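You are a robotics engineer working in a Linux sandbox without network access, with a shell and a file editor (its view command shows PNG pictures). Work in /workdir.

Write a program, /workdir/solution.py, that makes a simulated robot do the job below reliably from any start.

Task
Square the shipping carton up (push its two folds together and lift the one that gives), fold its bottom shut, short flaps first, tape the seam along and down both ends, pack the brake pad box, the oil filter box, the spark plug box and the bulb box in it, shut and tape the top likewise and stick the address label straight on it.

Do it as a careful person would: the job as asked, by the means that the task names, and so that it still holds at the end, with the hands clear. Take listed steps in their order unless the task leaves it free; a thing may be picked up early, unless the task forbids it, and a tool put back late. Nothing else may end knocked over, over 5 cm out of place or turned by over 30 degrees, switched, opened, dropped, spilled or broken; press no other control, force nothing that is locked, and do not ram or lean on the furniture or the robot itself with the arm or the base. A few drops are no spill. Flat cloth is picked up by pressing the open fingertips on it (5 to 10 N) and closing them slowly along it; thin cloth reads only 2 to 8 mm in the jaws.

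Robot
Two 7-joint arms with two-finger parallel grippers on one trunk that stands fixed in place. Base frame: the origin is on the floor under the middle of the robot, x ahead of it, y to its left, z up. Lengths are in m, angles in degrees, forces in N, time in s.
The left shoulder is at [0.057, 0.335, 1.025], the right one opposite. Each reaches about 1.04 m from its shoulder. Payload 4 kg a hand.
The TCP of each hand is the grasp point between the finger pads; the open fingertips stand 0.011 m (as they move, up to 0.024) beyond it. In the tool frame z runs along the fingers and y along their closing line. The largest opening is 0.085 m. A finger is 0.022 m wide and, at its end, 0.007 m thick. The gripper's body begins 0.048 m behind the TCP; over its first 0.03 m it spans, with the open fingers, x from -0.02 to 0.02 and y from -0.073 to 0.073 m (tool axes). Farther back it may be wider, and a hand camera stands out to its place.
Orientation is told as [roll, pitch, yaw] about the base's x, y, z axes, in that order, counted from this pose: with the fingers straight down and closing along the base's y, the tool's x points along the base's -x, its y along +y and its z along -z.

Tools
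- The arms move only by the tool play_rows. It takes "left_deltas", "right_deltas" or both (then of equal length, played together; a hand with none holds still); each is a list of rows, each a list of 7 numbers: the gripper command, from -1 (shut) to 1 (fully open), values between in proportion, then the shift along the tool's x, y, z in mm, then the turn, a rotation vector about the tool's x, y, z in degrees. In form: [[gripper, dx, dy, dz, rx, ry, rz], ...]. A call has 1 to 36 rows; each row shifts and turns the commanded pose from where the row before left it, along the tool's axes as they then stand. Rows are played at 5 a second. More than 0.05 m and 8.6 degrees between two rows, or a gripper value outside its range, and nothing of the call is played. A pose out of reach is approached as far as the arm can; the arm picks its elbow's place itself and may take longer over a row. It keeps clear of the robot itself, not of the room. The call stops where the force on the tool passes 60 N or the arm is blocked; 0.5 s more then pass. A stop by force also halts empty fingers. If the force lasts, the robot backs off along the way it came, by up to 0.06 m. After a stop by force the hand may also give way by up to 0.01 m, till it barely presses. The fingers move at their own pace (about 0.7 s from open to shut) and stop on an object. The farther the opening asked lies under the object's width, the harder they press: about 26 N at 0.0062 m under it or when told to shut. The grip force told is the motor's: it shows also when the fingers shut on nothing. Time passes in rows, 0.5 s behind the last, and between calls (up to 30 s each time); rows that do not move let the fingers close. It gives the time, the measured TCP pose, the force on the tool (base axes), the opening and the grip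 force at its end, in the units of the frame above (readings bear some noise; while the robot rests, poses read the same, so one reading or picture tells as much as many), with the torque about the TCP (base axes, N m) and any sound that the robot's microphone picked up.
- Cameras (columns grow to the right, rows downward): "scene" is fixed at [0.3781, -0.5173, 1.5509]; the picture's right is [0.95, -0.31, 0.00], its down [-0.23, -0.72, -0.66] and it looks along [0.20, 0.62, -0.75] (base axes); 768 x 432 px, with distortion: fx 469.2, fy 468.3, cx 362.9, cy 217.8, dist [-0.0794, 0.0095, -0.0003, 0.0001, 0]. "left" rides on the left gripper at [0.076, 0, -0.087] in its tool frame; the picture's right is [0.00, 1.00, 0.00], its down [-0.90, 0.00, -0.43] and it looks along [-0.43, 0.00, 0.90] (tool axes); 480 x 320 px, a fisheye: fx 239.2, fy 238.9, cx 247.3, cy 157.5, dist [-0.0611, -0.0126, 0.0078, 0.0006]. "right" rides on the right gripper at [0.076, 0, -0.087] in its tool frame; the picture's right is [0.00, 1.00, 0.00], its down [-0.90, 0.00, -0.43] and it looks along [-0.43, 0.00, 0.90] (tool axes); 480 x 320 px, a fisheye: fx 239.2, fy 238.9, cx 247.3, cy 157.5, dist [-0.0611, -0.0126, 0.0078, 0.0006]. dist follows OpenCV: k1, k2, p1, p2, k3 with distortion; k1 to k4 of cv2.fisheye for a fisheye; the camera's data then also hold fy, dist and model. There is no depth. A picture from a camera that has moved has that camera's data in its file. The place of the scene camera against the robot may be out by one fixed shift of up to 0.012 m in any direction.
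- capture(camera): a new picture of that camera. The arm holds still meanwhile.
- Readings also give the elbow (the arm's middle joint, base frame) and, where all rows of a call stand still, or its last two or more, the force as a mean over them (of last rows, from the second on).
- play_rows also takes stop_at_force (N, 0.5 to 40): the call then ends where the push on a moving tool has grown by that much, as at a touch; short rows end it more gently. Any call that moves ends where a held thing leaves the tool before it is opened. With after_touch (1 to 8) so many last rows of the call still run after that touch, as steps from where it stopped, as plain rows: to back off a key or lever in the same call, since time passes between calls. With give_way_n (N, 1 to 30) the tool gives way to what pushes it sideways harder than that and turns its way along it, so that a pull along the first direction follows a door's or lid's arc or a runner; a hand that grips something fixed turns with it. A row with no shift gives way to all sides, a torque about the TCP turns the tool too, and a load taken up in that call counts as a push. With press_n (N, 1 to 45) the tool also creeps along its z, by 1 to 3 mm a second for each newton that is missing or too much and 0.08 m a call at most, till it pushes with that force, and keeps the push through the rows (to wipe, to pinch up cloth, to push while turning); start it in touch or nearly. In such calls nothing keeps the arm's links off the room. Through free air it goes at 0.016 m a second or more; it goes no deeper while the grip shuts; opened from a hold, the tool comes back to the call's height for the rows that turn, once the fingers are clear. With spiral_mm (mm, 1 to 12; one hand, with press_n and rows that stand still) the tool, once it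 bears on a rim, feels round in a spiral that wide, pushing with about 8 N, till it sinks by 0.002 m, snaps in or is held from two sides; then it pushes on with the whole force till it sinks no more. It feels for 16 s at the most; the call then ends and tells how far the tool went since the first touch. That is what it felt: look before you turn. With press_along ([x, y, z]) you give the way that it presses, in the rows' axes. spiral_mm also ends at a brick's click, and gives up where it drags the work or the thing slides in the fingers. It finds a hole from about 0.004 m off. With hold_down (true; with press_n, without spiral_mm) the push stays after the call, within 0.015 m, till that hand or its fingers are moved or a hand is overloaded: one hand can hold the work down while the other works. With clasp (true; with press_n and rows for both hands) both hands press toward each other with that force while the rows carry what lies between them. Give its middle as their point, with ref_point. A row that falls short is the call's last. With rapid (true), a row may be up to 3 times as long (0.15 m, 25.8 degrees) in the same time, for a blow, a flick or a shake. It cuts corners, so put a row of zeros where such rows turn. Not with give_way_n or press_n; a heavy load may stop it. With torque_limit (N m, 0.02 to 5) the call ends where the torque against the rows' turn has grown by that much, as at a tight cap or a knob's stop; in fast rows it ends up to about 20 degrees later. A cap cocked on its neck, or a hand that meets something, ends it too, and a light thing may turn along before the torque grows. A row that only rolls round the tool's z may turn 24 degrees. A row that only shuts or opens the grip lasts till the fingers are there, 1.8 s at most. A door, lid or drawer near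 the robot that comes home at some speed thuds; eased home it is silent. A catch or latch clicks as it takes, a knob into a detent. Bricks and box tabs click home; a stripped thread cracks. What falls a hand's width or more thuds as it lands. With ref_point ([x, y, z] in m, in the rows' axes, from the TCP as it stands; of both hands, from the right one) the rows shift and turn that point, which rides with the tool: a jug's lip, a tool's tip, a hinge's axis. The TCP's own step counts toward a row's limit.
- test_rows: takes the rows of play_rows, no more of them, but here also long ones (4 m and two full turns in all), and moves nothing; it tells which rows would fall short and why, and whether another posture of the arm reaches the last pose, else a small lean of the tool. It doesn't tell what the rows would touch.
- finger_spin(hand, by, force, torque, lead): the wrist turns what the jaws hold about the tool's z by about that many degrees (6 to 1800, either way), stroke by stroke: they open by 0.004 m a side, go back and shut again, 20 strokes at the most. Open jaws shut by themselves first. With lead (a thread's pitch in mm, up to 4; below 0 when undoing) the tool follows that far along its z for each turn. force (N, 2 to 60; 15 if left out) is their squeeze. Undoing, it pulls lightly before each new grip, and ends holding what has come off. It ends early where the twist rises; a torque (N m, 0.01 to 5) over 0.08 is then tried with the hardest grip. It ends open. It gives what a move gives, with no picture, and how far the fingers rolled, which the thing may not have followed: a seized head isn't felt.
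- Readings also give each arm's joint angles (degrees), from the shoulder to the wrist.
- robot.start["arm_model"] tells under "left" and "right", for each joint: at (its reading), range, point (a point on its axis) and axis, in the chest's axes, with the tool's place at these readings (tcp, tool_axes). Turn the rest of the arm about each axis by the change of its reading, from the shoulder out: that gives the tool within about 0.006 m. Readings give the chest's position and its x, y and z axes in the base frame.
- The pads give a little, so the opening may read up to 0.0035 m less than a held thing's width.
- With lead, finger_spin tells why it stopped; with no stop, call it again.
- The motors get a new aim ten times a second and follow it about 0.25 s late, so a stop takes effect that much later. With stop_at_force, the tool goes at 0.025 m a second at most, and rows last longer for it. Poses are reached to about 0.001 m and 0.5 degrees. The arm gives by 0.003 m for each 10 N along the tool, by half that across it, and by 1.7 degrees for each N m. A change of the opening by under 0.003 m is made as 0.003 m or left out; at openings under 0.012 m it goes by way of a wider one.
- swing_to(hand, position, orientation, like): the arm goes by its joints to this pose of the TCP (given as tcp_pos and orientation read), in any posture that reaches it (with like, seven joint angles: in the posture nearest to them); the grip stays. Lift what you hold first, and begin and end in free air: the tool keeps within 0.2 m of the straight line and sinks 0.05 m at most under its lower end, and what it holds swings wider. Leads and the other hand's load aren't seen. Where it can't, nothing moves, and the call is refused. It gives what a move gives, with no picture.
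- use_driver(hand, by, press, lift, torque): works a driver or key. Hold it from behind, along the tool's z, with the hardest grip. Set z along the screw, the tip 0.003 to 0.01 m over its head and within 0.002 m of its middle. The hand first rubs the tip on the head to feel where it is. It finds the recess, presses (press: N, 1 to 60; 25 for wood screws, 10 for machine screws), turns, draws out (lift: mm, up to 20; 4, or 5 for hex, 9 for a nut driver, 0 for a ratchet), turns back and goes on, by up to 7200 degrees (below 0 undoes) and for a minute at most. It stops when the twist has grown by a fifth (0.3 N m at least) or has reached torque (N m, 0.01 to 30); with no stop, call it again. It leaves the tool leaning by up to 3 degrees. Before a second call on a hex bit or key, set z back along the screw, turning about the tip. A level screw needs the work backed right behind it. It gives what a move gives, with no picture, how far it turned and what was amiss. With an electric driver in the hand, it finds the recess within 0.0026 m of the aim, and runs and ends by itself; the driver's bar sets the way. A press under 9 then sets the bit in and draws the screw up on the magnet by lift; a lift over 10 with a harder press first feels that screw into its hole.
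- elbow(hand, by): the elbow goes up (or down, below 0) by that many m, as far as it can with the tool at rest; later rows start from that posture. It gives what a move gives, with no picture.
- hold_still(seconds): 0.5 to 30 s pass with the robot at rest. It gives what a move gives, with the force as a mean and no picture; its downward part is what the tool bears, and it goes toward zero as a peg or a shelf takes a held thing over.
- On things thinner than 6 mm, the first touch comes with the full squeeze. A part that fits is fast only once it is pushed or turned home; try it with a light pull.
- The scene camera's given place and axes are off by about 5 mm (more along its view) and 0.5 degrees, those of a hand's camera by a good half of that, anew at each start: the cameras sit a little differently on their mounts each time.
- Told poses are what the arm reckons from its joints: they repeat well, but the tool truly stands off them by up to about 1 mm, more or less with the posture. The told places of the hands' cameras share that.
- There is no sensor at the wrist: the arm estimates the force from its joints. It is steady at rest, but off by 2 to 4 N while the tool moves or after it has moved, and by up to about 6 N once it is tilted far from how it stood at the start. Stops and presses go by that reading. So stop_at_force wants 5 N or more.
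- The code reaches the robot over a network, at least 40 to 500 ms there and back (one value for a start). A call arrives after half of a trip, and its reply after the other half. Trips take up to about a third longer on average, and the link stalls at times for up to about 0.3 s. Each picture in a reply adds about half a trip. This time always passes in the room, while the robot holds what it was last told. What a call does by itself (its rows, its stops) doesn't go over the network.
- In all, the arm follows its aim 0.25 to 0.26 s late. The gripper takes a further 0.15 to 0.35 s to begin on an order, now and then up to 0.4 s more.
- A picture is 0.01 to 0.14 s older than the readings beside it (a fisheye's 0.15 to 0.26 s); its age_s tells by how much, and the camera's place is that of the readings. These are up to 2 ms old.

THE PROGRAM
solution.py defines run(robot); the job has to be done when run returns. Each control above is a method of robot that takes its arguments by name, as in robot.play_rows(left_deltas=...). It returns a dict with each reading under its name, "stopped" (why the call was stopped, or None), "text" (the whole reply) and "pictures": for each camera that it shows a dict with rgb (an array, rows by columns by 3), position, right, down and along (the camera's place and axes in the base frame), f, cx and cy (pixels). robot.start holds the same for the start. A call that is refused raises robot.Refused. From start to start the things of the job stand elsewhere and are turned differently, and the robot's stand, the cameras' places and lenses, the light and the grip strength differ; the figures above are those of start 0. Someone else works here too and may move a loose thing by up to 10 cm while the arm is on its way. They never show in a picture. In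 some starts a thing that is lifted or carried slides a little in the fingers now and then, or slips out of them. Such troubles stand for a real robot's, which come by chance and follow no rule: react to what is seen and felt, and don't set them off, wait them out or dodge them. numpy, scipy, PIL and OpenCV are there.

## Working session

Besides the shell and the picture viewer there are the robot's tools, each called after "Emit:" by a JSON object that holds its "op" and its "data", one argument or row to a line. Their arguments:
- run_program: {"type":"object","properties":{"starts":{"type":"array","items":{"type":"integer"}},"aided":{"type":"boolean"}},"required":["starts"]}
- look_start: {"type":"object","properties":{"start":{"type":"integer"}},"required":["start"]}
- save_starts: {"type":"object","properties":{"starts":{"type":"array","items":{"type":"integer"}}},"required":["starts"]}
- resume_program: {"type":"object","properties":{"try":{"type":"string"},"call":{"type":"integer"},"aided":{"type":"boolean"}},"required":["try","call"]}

Start 0 reads:
clock: 0.0
left_tcp_pos: [0.4907, 0.3294, 1.0471]
left_orientation: [0.0, 0.0, 0.0]
left_force: [0.0, 0.1, 0.0]
left_wrist_torque: [-0.01, 0.0, 0.0]
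left_gripper_width: 0.0851
left_grasp_force: 0.0
left_joint angles: [-30.9, 23.2, -45.7, 84.6, 16.6, 79.3, 164.5]
left_elbow: [0.195, 0.419, 1.4129]
right_tcp_pos: [0.3728, -0.0488, 1.0907]
right_orientation: [0.0, 0.0, 0.0]
right_force: [0.1, -0.3, 0.1]
right_wrist_torque: [0.05, 0.02, 0.03]
right_gripper_width: 0.0851
right_grasp_force: 0.0
right_joint angles: [36.2, 15.2, -7.6, 80.6, 2.0, 84.3, 136.3]
right_elbow: [0.151, -0.27, 1.4309]
chest position: [-0.0001, -0.0002, 1.0249]
chest axes: [[1.0, -0.0004, 0.0], [0.0004, 1.0, 0.0], [0.0, 0.0, 1.0]]
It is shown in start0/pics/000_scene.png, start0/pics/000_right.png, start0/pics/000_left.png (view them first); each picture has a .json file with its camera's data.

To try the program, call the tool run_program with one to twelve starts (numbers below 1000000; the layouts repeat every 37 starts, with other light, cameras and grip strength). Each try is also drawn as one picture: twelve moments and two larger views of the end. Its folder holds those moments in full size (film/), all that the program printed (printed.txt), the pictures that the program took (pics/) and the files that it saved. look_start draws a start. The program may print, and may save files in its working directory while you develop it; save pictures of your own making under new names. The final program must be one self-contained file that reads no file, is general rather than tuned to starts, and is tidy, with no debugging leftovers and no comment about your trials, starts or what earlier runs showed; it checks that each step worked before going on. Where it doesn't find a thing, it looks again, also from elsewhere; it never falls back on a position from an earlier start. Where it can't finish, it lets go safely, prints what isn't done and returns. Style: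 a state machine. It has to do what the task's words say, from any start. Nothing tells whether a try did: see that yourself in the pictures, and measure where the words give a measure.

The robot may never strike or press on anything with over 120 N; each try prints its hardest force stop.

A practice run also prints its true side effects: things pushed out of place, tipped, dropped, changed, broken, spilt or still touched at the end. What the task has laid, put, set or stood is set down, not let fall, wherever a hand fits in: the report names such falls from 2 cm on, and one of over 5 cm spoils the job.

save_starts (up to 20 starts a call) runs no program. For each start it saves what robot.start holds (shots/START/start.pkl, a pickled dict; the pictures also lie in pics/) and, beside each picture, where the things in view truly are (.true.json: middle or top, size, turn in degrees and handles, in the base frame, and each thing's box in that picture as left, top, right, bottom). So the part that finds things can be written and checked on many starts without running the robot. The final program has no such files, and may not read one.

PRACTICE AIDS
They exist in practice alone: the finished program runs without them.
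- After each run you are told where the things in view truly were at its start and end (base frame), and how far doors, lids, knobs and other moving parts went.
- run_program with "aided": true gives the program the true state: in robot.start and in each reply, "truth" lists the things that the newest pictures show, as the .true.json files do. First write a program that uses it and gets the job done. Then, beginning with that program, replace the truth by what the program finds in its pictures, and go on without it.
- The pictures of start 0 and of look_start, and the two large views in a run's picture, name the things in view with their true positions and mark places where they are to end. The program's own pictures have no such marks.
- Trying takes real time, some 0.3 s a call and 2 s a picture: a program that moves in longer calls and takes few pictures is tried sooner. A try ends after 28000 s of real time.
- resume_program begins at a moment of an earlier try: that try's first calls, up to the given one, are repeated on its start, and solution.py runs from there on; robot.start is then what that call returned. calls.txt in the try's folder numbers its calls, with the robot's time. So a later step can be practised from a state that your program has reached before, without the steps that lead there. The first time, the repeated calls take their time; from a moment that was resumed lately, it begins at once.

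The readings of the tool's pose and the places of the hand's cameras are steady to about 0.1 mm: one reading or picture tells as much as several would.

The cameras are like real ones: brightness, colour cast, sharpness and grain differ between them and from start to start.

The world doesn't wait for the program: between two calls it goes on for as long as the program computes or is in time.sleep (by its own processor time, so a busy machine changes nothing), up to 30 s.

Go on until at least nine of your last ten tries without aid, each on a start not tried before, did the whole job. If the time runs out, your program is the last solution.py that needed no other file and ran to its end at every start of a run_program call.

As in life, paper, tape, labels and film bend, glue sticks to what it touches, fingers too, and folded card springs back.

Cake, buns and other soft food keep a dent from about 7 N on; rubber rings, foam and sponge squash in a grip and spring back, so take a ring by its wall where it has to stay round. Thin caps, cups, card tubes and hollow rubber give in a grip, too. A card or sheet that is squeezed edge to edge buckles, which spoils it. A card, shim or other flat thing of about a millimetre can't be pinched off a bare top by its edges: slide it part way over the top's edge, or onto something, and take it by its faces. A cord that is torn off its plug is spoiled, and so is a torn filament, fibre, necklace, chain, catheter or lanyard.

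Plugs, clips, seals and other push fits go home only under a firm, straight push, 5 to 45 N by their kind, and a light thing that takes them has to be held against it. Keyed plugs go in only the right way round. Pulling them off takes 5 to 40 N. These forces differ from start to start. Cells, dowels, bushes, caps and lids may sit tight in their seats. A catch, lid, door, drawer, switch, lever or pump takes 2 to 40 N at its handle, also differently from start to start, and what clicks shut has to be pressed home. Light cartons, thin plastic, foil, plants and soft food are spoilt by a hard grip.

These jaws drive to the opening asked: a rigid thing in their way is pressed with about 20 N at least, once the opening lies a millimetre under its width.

```bash
cd /workdir; ls -laR . | head -50; cat start0/pics/*.json; nproc; free -g; python3 -V
```

```text
.:
total 16
drwxr-xr-x  4 agent agent 4096 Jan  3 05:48 .
drwxr-xr-x 22 root  root  4096 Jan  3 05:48 ..
drwxr-xr-x  2 agent agent 4096 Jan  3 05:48 pics
drwxr-xr-x  3 agent agent 4096 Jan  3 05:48 start0

./pics:
total 8
drwxr-xr-x 2 agent agent 4096 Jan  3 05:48 .
drwxr-xr-x 4 agent agent 4096 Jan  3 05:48 ..

./start0:
total 12
drwxr-xr-x 3 agent agent 4096 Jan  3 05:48 .
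drwxr-xr-x 4 agent agent 4096 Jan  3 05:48 ..
drwxr-xr-x 2 agent agent 4096 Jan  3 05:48 pics

./start0/pics:
total 884
drwxr-xr-x 2 agent agent   4096 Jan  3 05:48 .
drwxr-xr-x 3 agent agent   4096 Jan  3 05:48 ..
-rw-r--r-- 1 agent agent    273 Jan  1  1970 000_left.json
-rw-r--r-- 1 agent agent 205070 Jan  1  1970 000_left.png
-rw-r--r-- 1 agent agent    274 Jan  1  1970 000_right.json
-rw-r--r-- 1 agent agent 245031 Jan  1  1970 000_right.png
-rw-r--r-- 1 agent agent    277 Jan  1  1970 000_scene.json
-rw-r--r-- 1 agent agent 428169 Jan  1  1970 000_scene.png
{"position": [0.4155, 0.3292, 1.1343], "right": [-0.0004, 1.0, -0.0014], "down": [0.9032, 0.001, 0.4293], "along": [0.4293, -0.0011, -0.9032], "f": 239.2, "cx": 247.3, "cy": 157.5, "fy": 238.9, "dist": [-0.0611, -0.0126, 0.0078, 0.0006], "model": "fisheye", "age_s": 0.185}{"position": [0.2961, -0.0476, 1.1768], "right": [-0.0012, 1.0, -0.001], "down": [0.9028, 0.0016, 0.4301], "along": [0.4301, -0.0003, -0.9028], "f": 239.2, "cx": 247.3, "cy": 157.5, "fy": 238.9, "dist": [-0.0611, -0.0126, 0.0078, 0.0006], "model": "fisheye", "age_s": 0.185}{"position": [0.3781, -0.5173, 1.5509], "right": [0.9511, -0.309, 0.0], "down": [-0.2331, -0.7176, -0.6562], "along": [0.2028, 0.6241, -0.7546], "f": 469.2, "cx": 362.9, "cy": 217.8, "fy": 468.3, "dist": [-0.0794, 0.0095, -0.0003, 0.0001, 0], "model": "radial", "age_s": 0.044}2
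               total        used        free      shared  buff/cache   available
Mem:               3           0           3           0           0           3
Swap:              0           0           0
Python 3.13.15
```

View /workdir/start0/pics/000_scene.png

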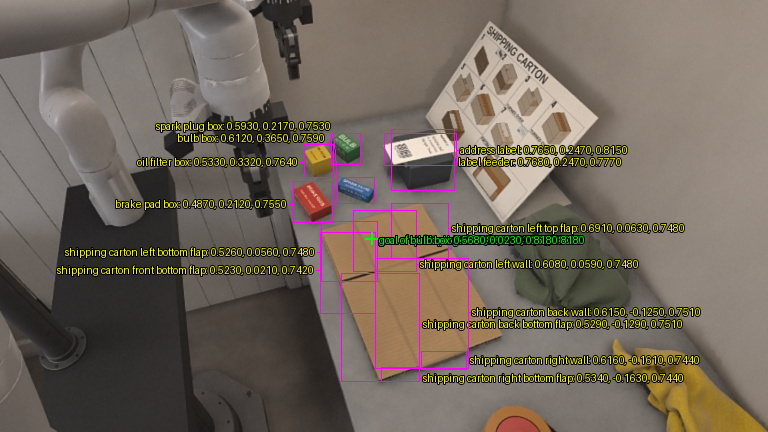

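View /workdir/start0/pics/000_right.png

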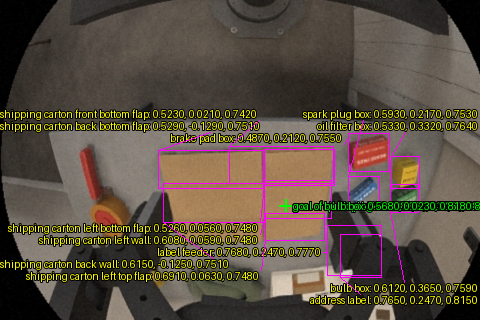

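View /workdir/start0/pics/000_left.png

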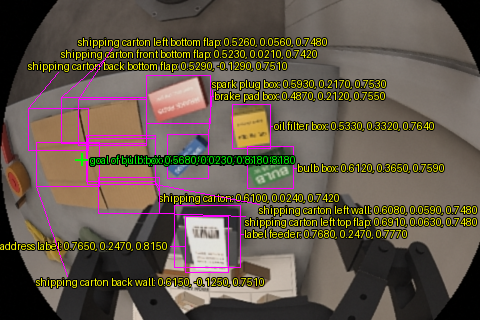

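Emit:
{"op": "save_starts", "data": {
  "starts": [0,1,2,3,4,5,6,7,8,9,10,11,12,13,14,15,16,17,18,19]
}}

```text
shots/0: start.pkl, pics/000_scene.true.json, pics/000_right.true.json, pics/000_left.true.json
shots/1: start.pkl, pics/000_scene.true.json, pics/000_right.true.json, pics/000_left.true.json
shots/2: start.pkl, pics/000_scene.true.json, pics/000_right.true.json, pics/000_left.true.json
shots/3: start.pkl, pics/000_scene.true.json, pics/000_right.true.json, pics/000_left.true.json
shots/4: start.pkl, pics/000_scene.true.json, pics/000_right.true.json, pics/000_left.true.json
shots/5: start.pkl, pics/000_scene.true.json, pics/000_right.true.json, pics/000_left.true.json
shots/6: start.pkl, pics/000_scene.true.json, pics/000_right.true.json, pics/000_left.true.json
shots/7: start.pkl, pics/000_scene.true.json, pics/000_right.true.json, pics/000_left.true.json
shots/8: start.pkl, pics/000_scene.true.json, pics/000_right.true.json, pics/000_left.true.json
shots/9: start.pkl, pics/000_scene.true.json, pics/000_right.true.json, pics/000_left.true.json
shots/10: start.pkl, pics/000_scene.true.json, pics/000_right.true.json, pics/000_left.true.json
shots/11: start.pkl, pics/000_scene.true.json, pics/000_right.true.json, pics/000_left.true.json
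shots/12: start.pkl, pics/000_scene.true.json, pics/000_right.true.json, pics/000_left.true.json
shots/13: start.pkl, pics/000_scene.true.json, pics/000_right.true.json, pics/000_left.true.json
shots/14: start.pkl, pics/000_scene.true.json, pics/000_right.true.json, pics/000_left.true.json
shots/15: start.pkl, pics/000_scene.true.json, pics/000_right.true.json, pics/000_left.true.json
shots/16: start.pkl, pics/000_scene.true.json, pics/000_right.true.json, pics/000_left.true.json
shots/17: start.pkl, pics/000_scene.true.json, pics/000_right.true.json, pics/000_left.true.json
shots/18: start.pkl, pics/000_scene.true.json, pics/000_right.true.json, pics/000_left.true.json
shots/19: start.pkl, pics/000_scene.true.json, pics/000_right.true.json, pics/000_left.true.json
```

Emit:
{"op": "save_starts", "data": {
  "starts": [20,21,22,23,24,25,26,27,28,29,30,31,32,33,34,35,36]
}}

```text
shots/20: start.pkl, pics/000_scene.true.json, pics/000_right.true.json, pics/000_left.true.json
shots/21: start.pkl, pics/000_scene.true.json, pics/000_right.true.json, pics/000_left.true.json
shots/22: start.pkl, pics/000_scene.true.json, pics/000_right.true.json, pics/000_left.true.json
shots/23: start.pkl, pics/000_scene.true.json, pics/000_right.true.json, pics/000_left.true.json
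shots/24: start.pkl, pics/000_scene.true.json, pics/000_right.true.json, pics/000_left.true.json
shots/25: start.pkl, pics/000_scene.true.json, pics/000_right.true.json, pics/000_left.true.json
shots/26: start.pkl, pics/000_scene.true.json, pics/000_right.true.json, pics/000_left.true.json
shots/27: start.pkl, pics/000_scene.true.json, pics/000_right.true.json, pics/000_left.true.json
shots/28: start.pkl, pics/000_scene.true.json, pics/000_right.true.json, pics/000_left.true.json
shots/29: start.pkl, pics/000_scene.true.json, pics/000_right.true.json, pics/000_left.true.json
shots/30: start.pkl, pics/000_scene.true.json, pics/000_right.true.json, pics/000_left.true.json
shots/31: start.pkl, pics/000_scene.true.json, pics/000_right.true.json, pics/000_left.true.json
shots/32: start.pkl, pics/000_scene.true.json, pics/000_right.true.json, pics/000_left.true.json
shots/33: start.pkl, pics/000_scene.true.json, pics/000_right.true.json, pics/000_left.true.json
shots/34: start.pkl, pics/000_scene.true.json, pics/000_right.true.json, pics/000_left.true.json
shots/35: start.pkl, pics/000_scene.true.json, pics/000_right.true.json, pics/000_left.true.json
shots/36: start.pkl, pics/000_scene.true.json, pics/000_right.true.json, pics/000_left.true.json
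```

```bash
cd /workdir; ls -la shots/0 shots/0/pics; python3 -c "
import json
for c in ['scene','right','left']:
    d=json.load(open(f'shots/0/pics/000_{c}.true.json'))
    print(c, type(d))
    for t in (d if isinstance(d,list) else d.items()): print(t)
import pickle
s=pickle.load(open('shots/0/start.pkl','rb'))
for k,v in s.items():
    if k!='pictures': print(k,v)
print({k:{kk:(vv if kk!='rgb' else vv.shape) for kk,vv in v.items()} for k,v in s['pictures'].items()})
"; pip list 2>/dev/null
```

```text
shots/0:
total 1892
drwxr-xr-x  3 agent agent    4096 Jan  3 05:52 .
drwxr-xr-x 39 agent agent    4096 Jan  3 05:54 ..
drwxr-xr-x  2 agent agent    4096 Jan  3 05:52 pics
-rw-r--r--  1 agent agent 1921902 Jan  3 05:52 start.pkl

shots/0/pics:
total 852
drwxr-xr-x 2 agent agent   4096 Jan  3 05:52 .
drwxr-xr-x 3 agent agent   4096 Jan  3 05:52 ..
-rw-r--r-- 1 agent agent    273 Jan  1  1970 000_left.json
-rw-r--r-- 1 agent agent 181737 Jan  1  1970 000_left.png
-rw-r--r-- 1 agent agent   3230 Jan  1  1970 000_left.true.json
-rw-r--r-- 1 agent agent    274 Jan  1  1970 000_right.json
-rw-r--r-- 1 agent agent 239688 Jan  1  1970 000_right.png
-rw-r--r-- 1 agent agent   3213 Jan  1  1970 000_right.true.json
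-rw-r--r-- 1 agent agent    277 Jan  1  1970 000_scene.json
-rw-r--r-- 1 agent agent 410435 Jan  1  1970 000_scene.png
-rw-r--r-- 1 agent agent   3271 Jan  1  1970 000_scene.true.json
scene <class 'dict'>
('time_s', 0.0)
('things', [{'name': 'shipping carton', 'centre': [0.61, 0.024, 0.742], 'size': [0.22, 0.096, 0.004], 'yaw': -88.0, 'tilt': 0, 'foot_top_z': [0.74, 0.743]}, {'name': 'brake pad box', 'centre': [0.487, 0.212, 0.755], 'size': [0.09, 0.052, 0.03], 'yaw': -76.0, 'tilt': 0, 'foot_top_z': [0.74, 0.77], 'box': [293, 181, 332, 222]}, {'name': 'shipping carton inside', 'top': [0.568, 0.023, 0.818], 'size': [0.208, 0.138], 'yaw': -88.0}, {'name': 'oil filter box', 'centre': [0.533, 0.332, 0.764], 'size': [0.052, 0.052, 0.048], 'yaw': -80.0, 'tilt': 0, 'foot_top_z': [0.74, 0.788], 'box': [304, 144, 333, 177]}, {'name': 'spark plug box', 'centre': [0.593, 0.217, 0.753], 'size': [0.085, 0.026, 0.026], 'yaw': -47.0, 'tilt': 0, 'foot_top_z': [0.74, 0.766], 'box': [337, 177, 374, 203]}, {'name': 'bulb box', 'centre': [0.612, 0.365, 0.759], 'size': [0.07, 0.042, 0.038], 'yaw': -68.0, 'tilt': 0, 'foot_top_z': [0.74, 0.778], 'box': [331, 133, 360, 164]}, {'name': 'address label', 'centre': [0.765, 0.247, 0.815], 'size': [0.072, 0.16, 0.0], 'yaw': -91.0, 'tilt': 0, 'foot_top_z': [0.814, 0.816], 'box': [384, 133, 456, 165]}, {'name': 'shipping carton back bottom flap', 'centre': [0.529, -0.129, 0.751], 'handles': [[0.5, -0.165, 0.751]], 'moves': 'turns', 'axis': [0.04, -1.0, 0.0], 'pivot': [0.567, -0.127, 0.751], 'now': 0.0, 'shut_open': [90.0, 0.0], 'box': [341, 273, 419, 381]}, {'name': 'shipping carton front bottom flap', 'centre': [0.523, 0.021, 0.742], 'handles': [[0.492, 0.056, 0.742]], 'moves': 'turns', 'axis': [-0.04, 1.0, 0.0], 'pivot': [0.562, 0.023, 0.742], 'now':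 0.0, 'shut_open': [90.0, 0.0], 'box': [320, 232, 375, 313]}, {'name': 'shipping carton left bottom flap', 'centre': [0.526, 0.056, 0.748], 'handles': [[0.497, 0.031, 0.749]], 'moves': 'turns', 'axis': [0.04, -1.0, 0.03], 'pivot': [0.564, 0.058, 0.748], 'now': 0.0, 'shut_open': [90.0, 0.0], 'box': [321, 221, 377, 281]}, {'name': 'label feeder', 'centre': [0.768, 0.247, 0.777], 'size': [0.12, 0.118, 0.075], 'yaw': -91.0, 'tilt': 0, 'foot_top_z': [0.74, 0.815], 'box': [391, 129, 454, 190]}, {'name': 'shipping carton right bottom flap', 'centre': [0.534, -0.163, 0.744], 'handles': [[0.503, -0.141, 0.744]], 'moves': 'turns', 'axis': [-0.04, 1.0, -0.03], 'pivot': [0.572, -0.162, 0.744], 'now': -0.0, 'shut_open': [90.0, 0.0], 'box': [381, 367, 419, 381]}, {'name': 'shipping carton left wall', 'centre': [0.608, 0.059, 0.748], 'moves': 'turns', 'axis': [-1.0, -0.04, 0.0], 'pivot': [0.611, -0.015, 0.749], 'now': 2.0, 'shut_open': [90.0, 0.0], 'box': [353, 210, 416, 271]}, {'name': 'shipping carton back wall', 'centre': [0.615, -0.125, 0.751], 'moves': 'turns', 'axis': [-1.0, -0.04, 0.0], 'pivot': [0.619, -0.235, 0.749], 'now': 178.0, 'shut_open': [90.0, 0.0], 'box': [375, 258, 468, 368]}, {'name': 'shipping carton right wall', 'centre': [0.616, -0.161, 0.744], 'moves': 'turns', 'axis': [-1.0, -0.04, 0.0], 'pivot': [0.614, -0.086, 0.743], 'now': 2.0, 'shut_open': [90.0, 0.0], 'box': [421, 351, 466, 369]}, {'name': 'shipping carton left top flap', 'centre': [0.691, 0.063, 0.748], 'handles': [[0.72, 0.064, 0.748]], 'moves': 'turns', 'axis': [-0.04, 1.0, -0.03], 'pivot': [0.653, 0.061, 0.748], 'now': 0.0, 'shut_open': [90.0, 0.0], 'box': [391, 203, 448, 258]}])
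right <class 'dict'>
('time_s', 0.0)
('things', [{'name': 'shipping carton', 'centre': [0.61, 0.024, 0.742], 'size': [0.22, 0.096, 0.004], 'yaw': -88.0, 'tilt': 0, 'foot_top_z': [0.74, 0.743]}, {'name': 'brake pad box', 'centre': [0.487, 0.212, 0.755], 'size': [0.09, 0.052, 0.03], 'yaw': -76.0, 'tilt': 0, 'foot_top_z': [0.74, 0.77], 'box': [348, 133, 389, 171]}, {'name': 'shipping carton inside', 'top': [0.568, 0.023, 0.818], 'size': [0.208, 0.138], 'yaw': -88.0}, {'name': 'oil filter box', 'centre': [0.533, 0.332, 0.764], 'size': [0.052, 0.052, 0.048], 'yaw': -80.0, 'tilt': 0, 'foot_top_z': [0.74, 0.788], 'box': [391, 156, 419, 188]}, {'name': 'spark plug box', 'centre': [0.593, 0.217, 0.753], 'size': [0.085, 0.026, 0.026], 'yaw': -47.0, 'tilt': 0, 'foot_top_z': [0.74, 0.766], 'box': [348, 176, 379, 204]}, {'name': 'bulb box', 'centre': [0.612, 0.365, 0.759], 'size': [0.07, 0.042, 0.038], 'yaw': -68.0, 'tilt': 0, 'foot_top_z': [0.74, 0.778], 'box': [390, 184, 418, 212]}, {'name': 'address label', 'centre': [0.765, 0.247, 0.815], 'size': [0.072, 0.16, 0.0], 'yaw': -91.0, 'tilt': 0, 'foot_top_z': [0.814, 0.816], 'box': [340, 234, 381, 277]}, {'name': 'shipping carton back bottom flap', 'centre': [0.529, -0.129, 0.751], 'handles': [[0.5, -0.165, 0.751]], 'moves': 'turns', 'axis': [0.04, -1.0, 0.0], 'pivot': [0.567, -0.127, 0.751], 'now': 0.0, 'shut_open': [90.0, 0.0], 'box': [158, 150, 263, 188]}, {'name': 'shipping carton front bottom flap', 'centre': [0.523, 0.021, 0.742], 'handles': [[0.492, 0.056, 0.742]], 'moves': 'turns', 'axis': [-0.04, 1.0, 0.0], 'pivot': [0.562, 0.023, 0.742], 'now': 0.0, 'shut_open': [90.0, 0.0], 'box': [229, 146, 333, 183]}, {'name': 'shipping carton left bottom flap', 'centre': [0.526, 0.056, 0.748], 'handles': [[0.497, 0.031, 0.749]], 'moves':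 'turns', 'axis': [0.04, -1.0, 0.03], 'pivot': [0.564, 0.058, 0.748], 'now': 0.0, 'shut_open': [90.0, 0.0], 'box': [264, 149, 334, 185]}, {'name': 'label feeder', 'centre': [0.768, 0.247, 0.777], 'size': [0.12, 0.118, 0.075], 'yaw': -91.0, 'tilt': 0, 'foot_top_z': [0.74, 0.815], 'box': [327, 225, 381, 275]}, {'name': 'shipping carton right bottom flap', 'centre': [0.534, -0.163, 0.744], 'handles': [[0.503, -0.141, 0.744]], 'moves': 'turns', 'axis': [-0.04, 1.0, -0.03], 'pivot': [0.572, -0.162, 0.744], 'now': -0.0, 'shut_open': [90.0, 0.0]}, {'name': 'shipping carton left wall', 'centre': [0.608, 0.059, 0.748], 'moves': 'turns', 'axis': [-1.0, -0.04, 0.0], 'pivot': [0.611, -0.015, 0.749], 'now': 2.0, 'shut_open': [90.0, 0.0], 'box': [264, 180, 331, 218]}, {'name': 'shipping carton back wall', 'centre': [0.615, -0.125, 0.751], 'moves': 'turns', 'axis': [-1.0, -0.04, 0.0], 'pivot': [0.619, -0.235, 0.749], 'now': 178.0, 'shut_open': [90.0, 0.0], 'box': [163, 183, 264, 222]}, {'name': 'shipping carton right wall', 'centre': [0.616, -0.161, 0.744], 'moves': 'turns', 'axis': [-1.0, -0.04, 0.0], 'pivot': [0.614, -0.086, 0.743], 'now': 2.0, 'shut_open': [90.0, 0.0]}, {'name': 'shipping carton left top flap', 'centre': [0.691, 0.063, 0.748], 'handles': [[0.72, 0.064, 0.748]], 'moves': 'turns', 'axis': [-0.04, 1.0, -0.03], 'pivot': [0.653, 0.061, 0.748], 'now': 0.0, 'shut_open': [90.0, 0.0], 'box': [265, 213, 324, 240]}])
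left <class 'dict'>
('time_s', 0.0)
('things', [{'name': 'shipping carton', 'centre': [0.61, 0.024, 0.742], 'size': [0.22, 0.096, 0.004], 'yaw': -88.0, 'tilt': 0, 'foot_top_z': [0.74, 0.743], 'box': [86, 135, 155, 181]}, {'name': 'brake pad box', 'centre': [0.487, 0.212, 0.755], 'size': [0.09, 0.052, 0.03], 'yaw': -76.0, 'tilt': 0, 'foot_top_z': [0.74, 0.77], 'box': [146, 75, 210, 123]}, {'name': 'shipping carton inside', 'top': [0.568, 0.023, 0.818], 'size': [0.208, 0.138], 'yaw': -88.0}, {'name': 'oil filter box', 'centre': [0.533, 0.332, 0.764], 'size': [0.052, 0.052, 0.048], 'yaw': -80.0, 'tilt': 0, 'foot_top_z': [0.74, 0.788], 'box': [232, 104, 270, 148]}, {'name': 'spark plug box', 'centre': [0.593, 0.217, 0.753], 'size': [0.085, 0.026, 0.026], 'yaw': -47.0, 'tilt': 0, 'foot_top_z': [0.74, 0.766], 'box': [167, 134, 208, 178]}, {'name': 'bulb box', 'centre': [0.612, 0.365, 0.759], 'size': [0.07, 0.042, 0.038], 'yaw': -68.0, 'tilt': 0, 'foot_top_z': [0.74, 0.778], 'box': [247, 146, 293, 188]}, {'name': 'address label', 'centre': [0.765, 0.247, 0.815], 'size': [0.072, 0.16, 0.0], 'yaw': -91.0, 'tilt': 0, 'foot_top_z': [0.814, 0.816], 'box': [185, 216, 228, 272]}, {'name': 'shipping carton back bottom flap', 'centre': [0.529, -0.129, 0.751], 'handles': [[0.5, -0.165, 0.751]], 'moves': 'turns', 'axis': [0.04, -1.0, 0.0], 'pivot': [0.567, -0.127, 0.751], 'now': 0.0, 'shut_open': [90.0, 0.0], 'box': [28, 108, 88, 150]}, {'name': 'shipping carton front bottom flap', 'centre': [0.523, 0.021, 0.742], 'handles': [[0.492, 0.056, 0.742]], 'moves': 'turns', 'axis': [-0.04, 1.0, 0.0], 'pivot': [0.562, 0.023, 0.742], 'now': 0.0, 'shut_open': [90.0, 0.0], 'box': [61, 97, 146, 143]}, {'name': 'shipping carton left bottom flap', 'centre': [0.526, 0.056, 0.748], 'handles': [[0.497, 0.031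, 0.749]], 'moves': 'turns', 'axis': [0.04, -1.0, 0.03], 'pivot': [0.564, 0.058, 0.748], 'now': 0.0, 'shut_open': [90.0, 0.0], 'box': [78, 99, 146, 145]}, {'name': 'label feeder', 'centre': [0.768, 0.247, 0.777], 'size': [0.12, 0.118, 0.075], 'yaw': -91.0, 'tilt': 0, 'foot_top_z': [0.74, 0.815], 'box': [174, 205, 240, 267]}, {'name': 'shipping carton right bottom flap', 'centre': [0.534, -0.163, 0.744], 'handles': [[0.503, -0.141, 0.744]], 'moves': 'turns', 'axis': [-0.04, 1.0, -0.03], 'pivot': [0.572, -0.162, 0.744], 'now': -0.0, 'shut_open': [90.0, 0.0]}, {'name': 'shipping carton left wall', 'centre': [0.608, 0.059, 0.748], 'moves': 'turns', 'axis': [-1.0, -0.04, 0.0], 'pivot': [0.611, -0.015, 0.749], 'now': 2.0, 'shut_open': [90.0, 0.0], 'box': [87, 138, 155, 184]}, {'name': 'shipping carton back wall', 'centre': [0.615, -0.125, 0.751], 'moves': 'turns', 'axis': [-1.0, -0.04, 0.0], 'pivot': [0.619, -0.235, 0.749], 'now': 178.0, 'shut_open': [90.0, 0.0], 'box': [36, 142, 99, 186]}, {'name': 'shipping carton right wall', 'centre': [0.616, -0.161, 0.744], 'moves': 'turns', 'axis': [-1.0, -0.04, 0.0], 'pivot': [0.614, -0.086, 0.743], 'now': 2.0, 'shut_open': [90.0, 0.0]}, {'name': 'shipping carton left top flap', 'centre': [0.691, 0.063, 0.748], 'handles': [[0.72, 0.064, 0.748]], 'moves': 'turns', 'axis': [-0.04, 1.0, -0.03], 'pivot': [0.653, 0.061, 0.748], 'now': 0.0, 'shut_open': [90.0, 0.0], 'box': [98, 177, 159, 213]}])
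stopped None
text clock: 0.0
left_tcp_pos: [0.4907, 0.3294, 1.0471]
left_orientation: [0.0, 0.0, 0.0]
left_force: [0.0, 0.1, 0.0]
left_wrist_torque: [-0.01, 0.0, 0.0]
left_gripper_width: 0.0851
left_grasp_force: 0.0
left_joint angles: [-30.9, 23.2, -45.7, 84.6, 16.6, 79.3, 164.5]
left_elbow: [0.195, 0.419, 1.4129]
right_tcp_pos: [0.3728, -0.0488, 1.0907]
right_orientation: [0.0, 0.0, 0.0]
right_force: [0.1, -0.3, 0.1]
right_wrist_torque: [0.05, 0.02, 0.03]
right_gripper_width: 0.0851
right_grasp_force: 0.0
right_joint angles: [36.2, 15.2, -7.6, 80.6, 2.0, 84.3, 136.3]
right_elbow: [0.151, -0.27, 1.4309]
chest position: [-0.0001, -0.0002, 1.0249]
chest axes: [[1.0, -0.0004, 0.0], [0.0004, 1.0, 0.0], [0.0, 0.0, 1.0]]
clock 0.0
left_tcp_pos [0.4907, 0.3294, 1.0471]
left_orientation [0.0, 0.0, 0.0]
left_force [0.0, 0.1, 0.0]
left_wrist_torque [-0.01, 0.0, 0.0]
left_gripper_width 0.0851
left_grasp_force 0.0
left_joint angles [-30.9, 23.2, -45.7, 84.6, 16.6, 79.3, 164.5]
left_elbow [0.195, 0.419, 1.4129]
right_tcp_pos [0.3728, -0.0488, 1.0907]
right_orientation [0.0, 0.0, 0.0]
right_force [0.1, -0.3, 0.1]
right_wrist_torque [0.05, 0.02, 0.03]
right_gripper_width 0.0851
right_grasp_force 0.0
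right_joint angles [36.2, 15.2, -7.6, 80.6, 2.0, 84.3, 136.3]
right_elbow [0.151, -0.27, 1.4309]
chest position [-0.0001, -0.0002, 1.0249]
chest axes [[1.0, -0.0004, 0.0], [0.0004, 1.0, 0.0], [0.0, 0.0, 1.0]]
arm_model {'left': {'at': [-30.91, 23.16, -45.69, 84.56, 16.59, 79.28, 164.46], 'range': [[-175.0, 175.0], [-126.0, 126.0], [-175.0, 175.0], [2.0, 145.0], [-175.0, 175.0], [-117.0, 117.0], [-175.0, 175.0]], 'point': [[0.06, 0.33, -0.1284], [0.0572, 0.3346, 0.0], [0.1249, 0.3826, 0.1934], [0.1946, 0.4191, 0.3887], [0.3906, 0.3582, 0.3516], [0.4908, 0.3301, 0.3319], [0.4907, 0.3298, 0.1644]], 'axis': [[0.0, 0.0, -1.0], [-0.5137, 0.858, 0.0], [0.3374, 0.202, 0.9194], [0.2055, 0.9373, -0.2814], [0.9465, -0.2635, -0.1863], [0.268, 0.9634, -0.0009], [-0.0005, -0.0008, -1.0]], 'slides': [False, False, False, False, False, False, False], 'tcp': [0.4906, 0.3297, 0.0224], 'tool_axes': [[-1.0, 0.0, 0.0005], [0.0, 1.0, -0.0008], [-0.0005, -0.0008, -1.0]]}, 'right': {'at': [36.19, 15.18, -7.6, 80.61, 2.02, 84.33, 136.3], 'range': [[-175.0, 175.0], [-126.0, 126.0], [-175.0, 175.0], [2.0, 145.0], [-175.0, 175.0], [-117.0, 117.0], [-175.0, 175.0]], 'point': [[0.06, -0.33, -0.1284], [0.0632, -0.3343, 0.0], [0.1114, -0.307, 0.203], [0.1515, -0.2698, 0.4063], [0.2969, -0.1218, 0.386], [0.373, -0.0488, 0.3756], [0.373, -0.0487, 0.2081]], 'axis': [[0.0, 0.0, 1.0], [-0.5905, 0.8071, 0.0], [-0.2113, -0.1546, -0.9651], [-0.6884, 0.7245, 0.0346], [-0.7191, -0.6879, 0.0985], [-0.6913, 0.7226, -0.0004], [-0.0004, 0.0001, 1.0]], 'slides': [False, False, False, False, False, False, False], 'tcp': [0.373, -0.0487, 0.0661], 'tool_axes': [[-1.0, -0.0005, -0.0004], [-0.0005, 1.0, -0.0001], [0.0004, -0.0001, -1.0]]}}
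{'scene': {'position': array([ 0.3781, -0.5173,  1.5509]), 'right': array([ 0.9511, -0.309 ,  0.    ]), 'down': array([-0.2331, -0.7176, -0.6562]), 'along': array([ 0.2028,  0.6241, -0.7546]), 'f': 469.2, 'cx': 362.9, 'cy': 217.8, 'fy': 468.3, 'dist': array([-0.0794,  0.0095, -0.0003,  0.0001,  0.    ]), 'model': 'radial', 'age_s': 0.044, 'rgb': (432, 768, 3)}, 'right': {'position': array([ 0.2961, -0.0476,  1.1768]), 'right': array([-0.0012,  1.    , -0.001 ]), 'down': array([0.9028, 0.0016, 0.4301]), 'along': array([ 4.301e-01, -3.000e-04, -9.028e-01]), 'f': 239.2, 'cx': 247.3, 'cy': 157.5, 'fy': 238.9, 'dist': array([-0.0611, -0.0126,  0.0078,  0.0006]), 'model': 'fisheye', 'age_s': 0.185, 'rgb': (320, 480, 3)}, 'left': {'position': array([0.4155, 0.3292, 1.1343]), 'right': array([-4.0e-04,  1.0e+00, -1.4e-03]), 'down': array([0.9032, 0.001 , 0.4293]), 'along': array([ 0.4293, -0.0011, -0.9032]), 'f': 239.2, 'cx': 247.3, 'cy': 157.5, 'fy': 238.9, 'dist': array([-0.0611, -0.0126,  0.0078,  0.0006]), 'model': 'fisheye', 'age_s': 0.185, 'rgb': (320, 480, 3)}}
```

View /workdir/shots/0/pics/000_scene.png

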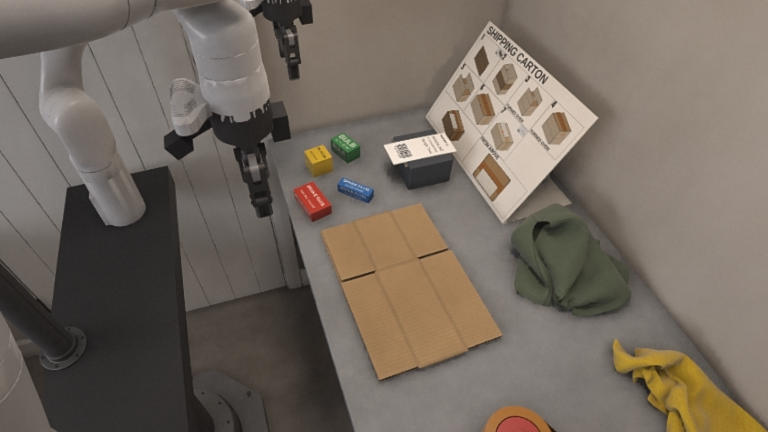

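```bash
cd /workdir; mkdir -p v; python3 -c "
from PIL import Image
im=Image.open('shots/0/pics/000_scene.png').crop((410,10,610,230)).resize((1000,1100),Image.LANCZOS); im.save('v/card.png')
for k in range(0,3):
    W=Image.new('RGB',(512*3,288*4))
    for i in range(12):
        W.paste(Image.open(f'shots/{1+k*12+i}/pics/000_scene.png').resize((512,288),Image.LANCZOS),(512*(i%3),288*(i//3)))
    W.save(f'v/all{k}.png')
"; python3 -c "import mujoco" ; python3 -c "import numpy, scipy, cv2, PIL; print(numpy.__version__, scipy.__version__, cv2.__version__)"; python3 -c "import matplotlib"; which gcc g++ cc
```

```text
2.3.5 1.16.1 4.12.0Traceback (most recent call last):
  File "<string>", line 1, in <module>
    import matplotlib
ModuleNotFoundError: No module named 'matplotlib'
which: no gcc in (/usr/local/sbin:/usr/local/bin:/usr/sbin:/usr/bin:/sbin:/bin)
which: no g++ in (/usr/local/sbin:/usr/local/bin:/usr/sbin:/usr/bin:/sbin:/bin)
which: no cc in (/usr/local/sbin:/usr/local/bin:/usr/sbin:/usr/bin:/sbin:/bin)
```

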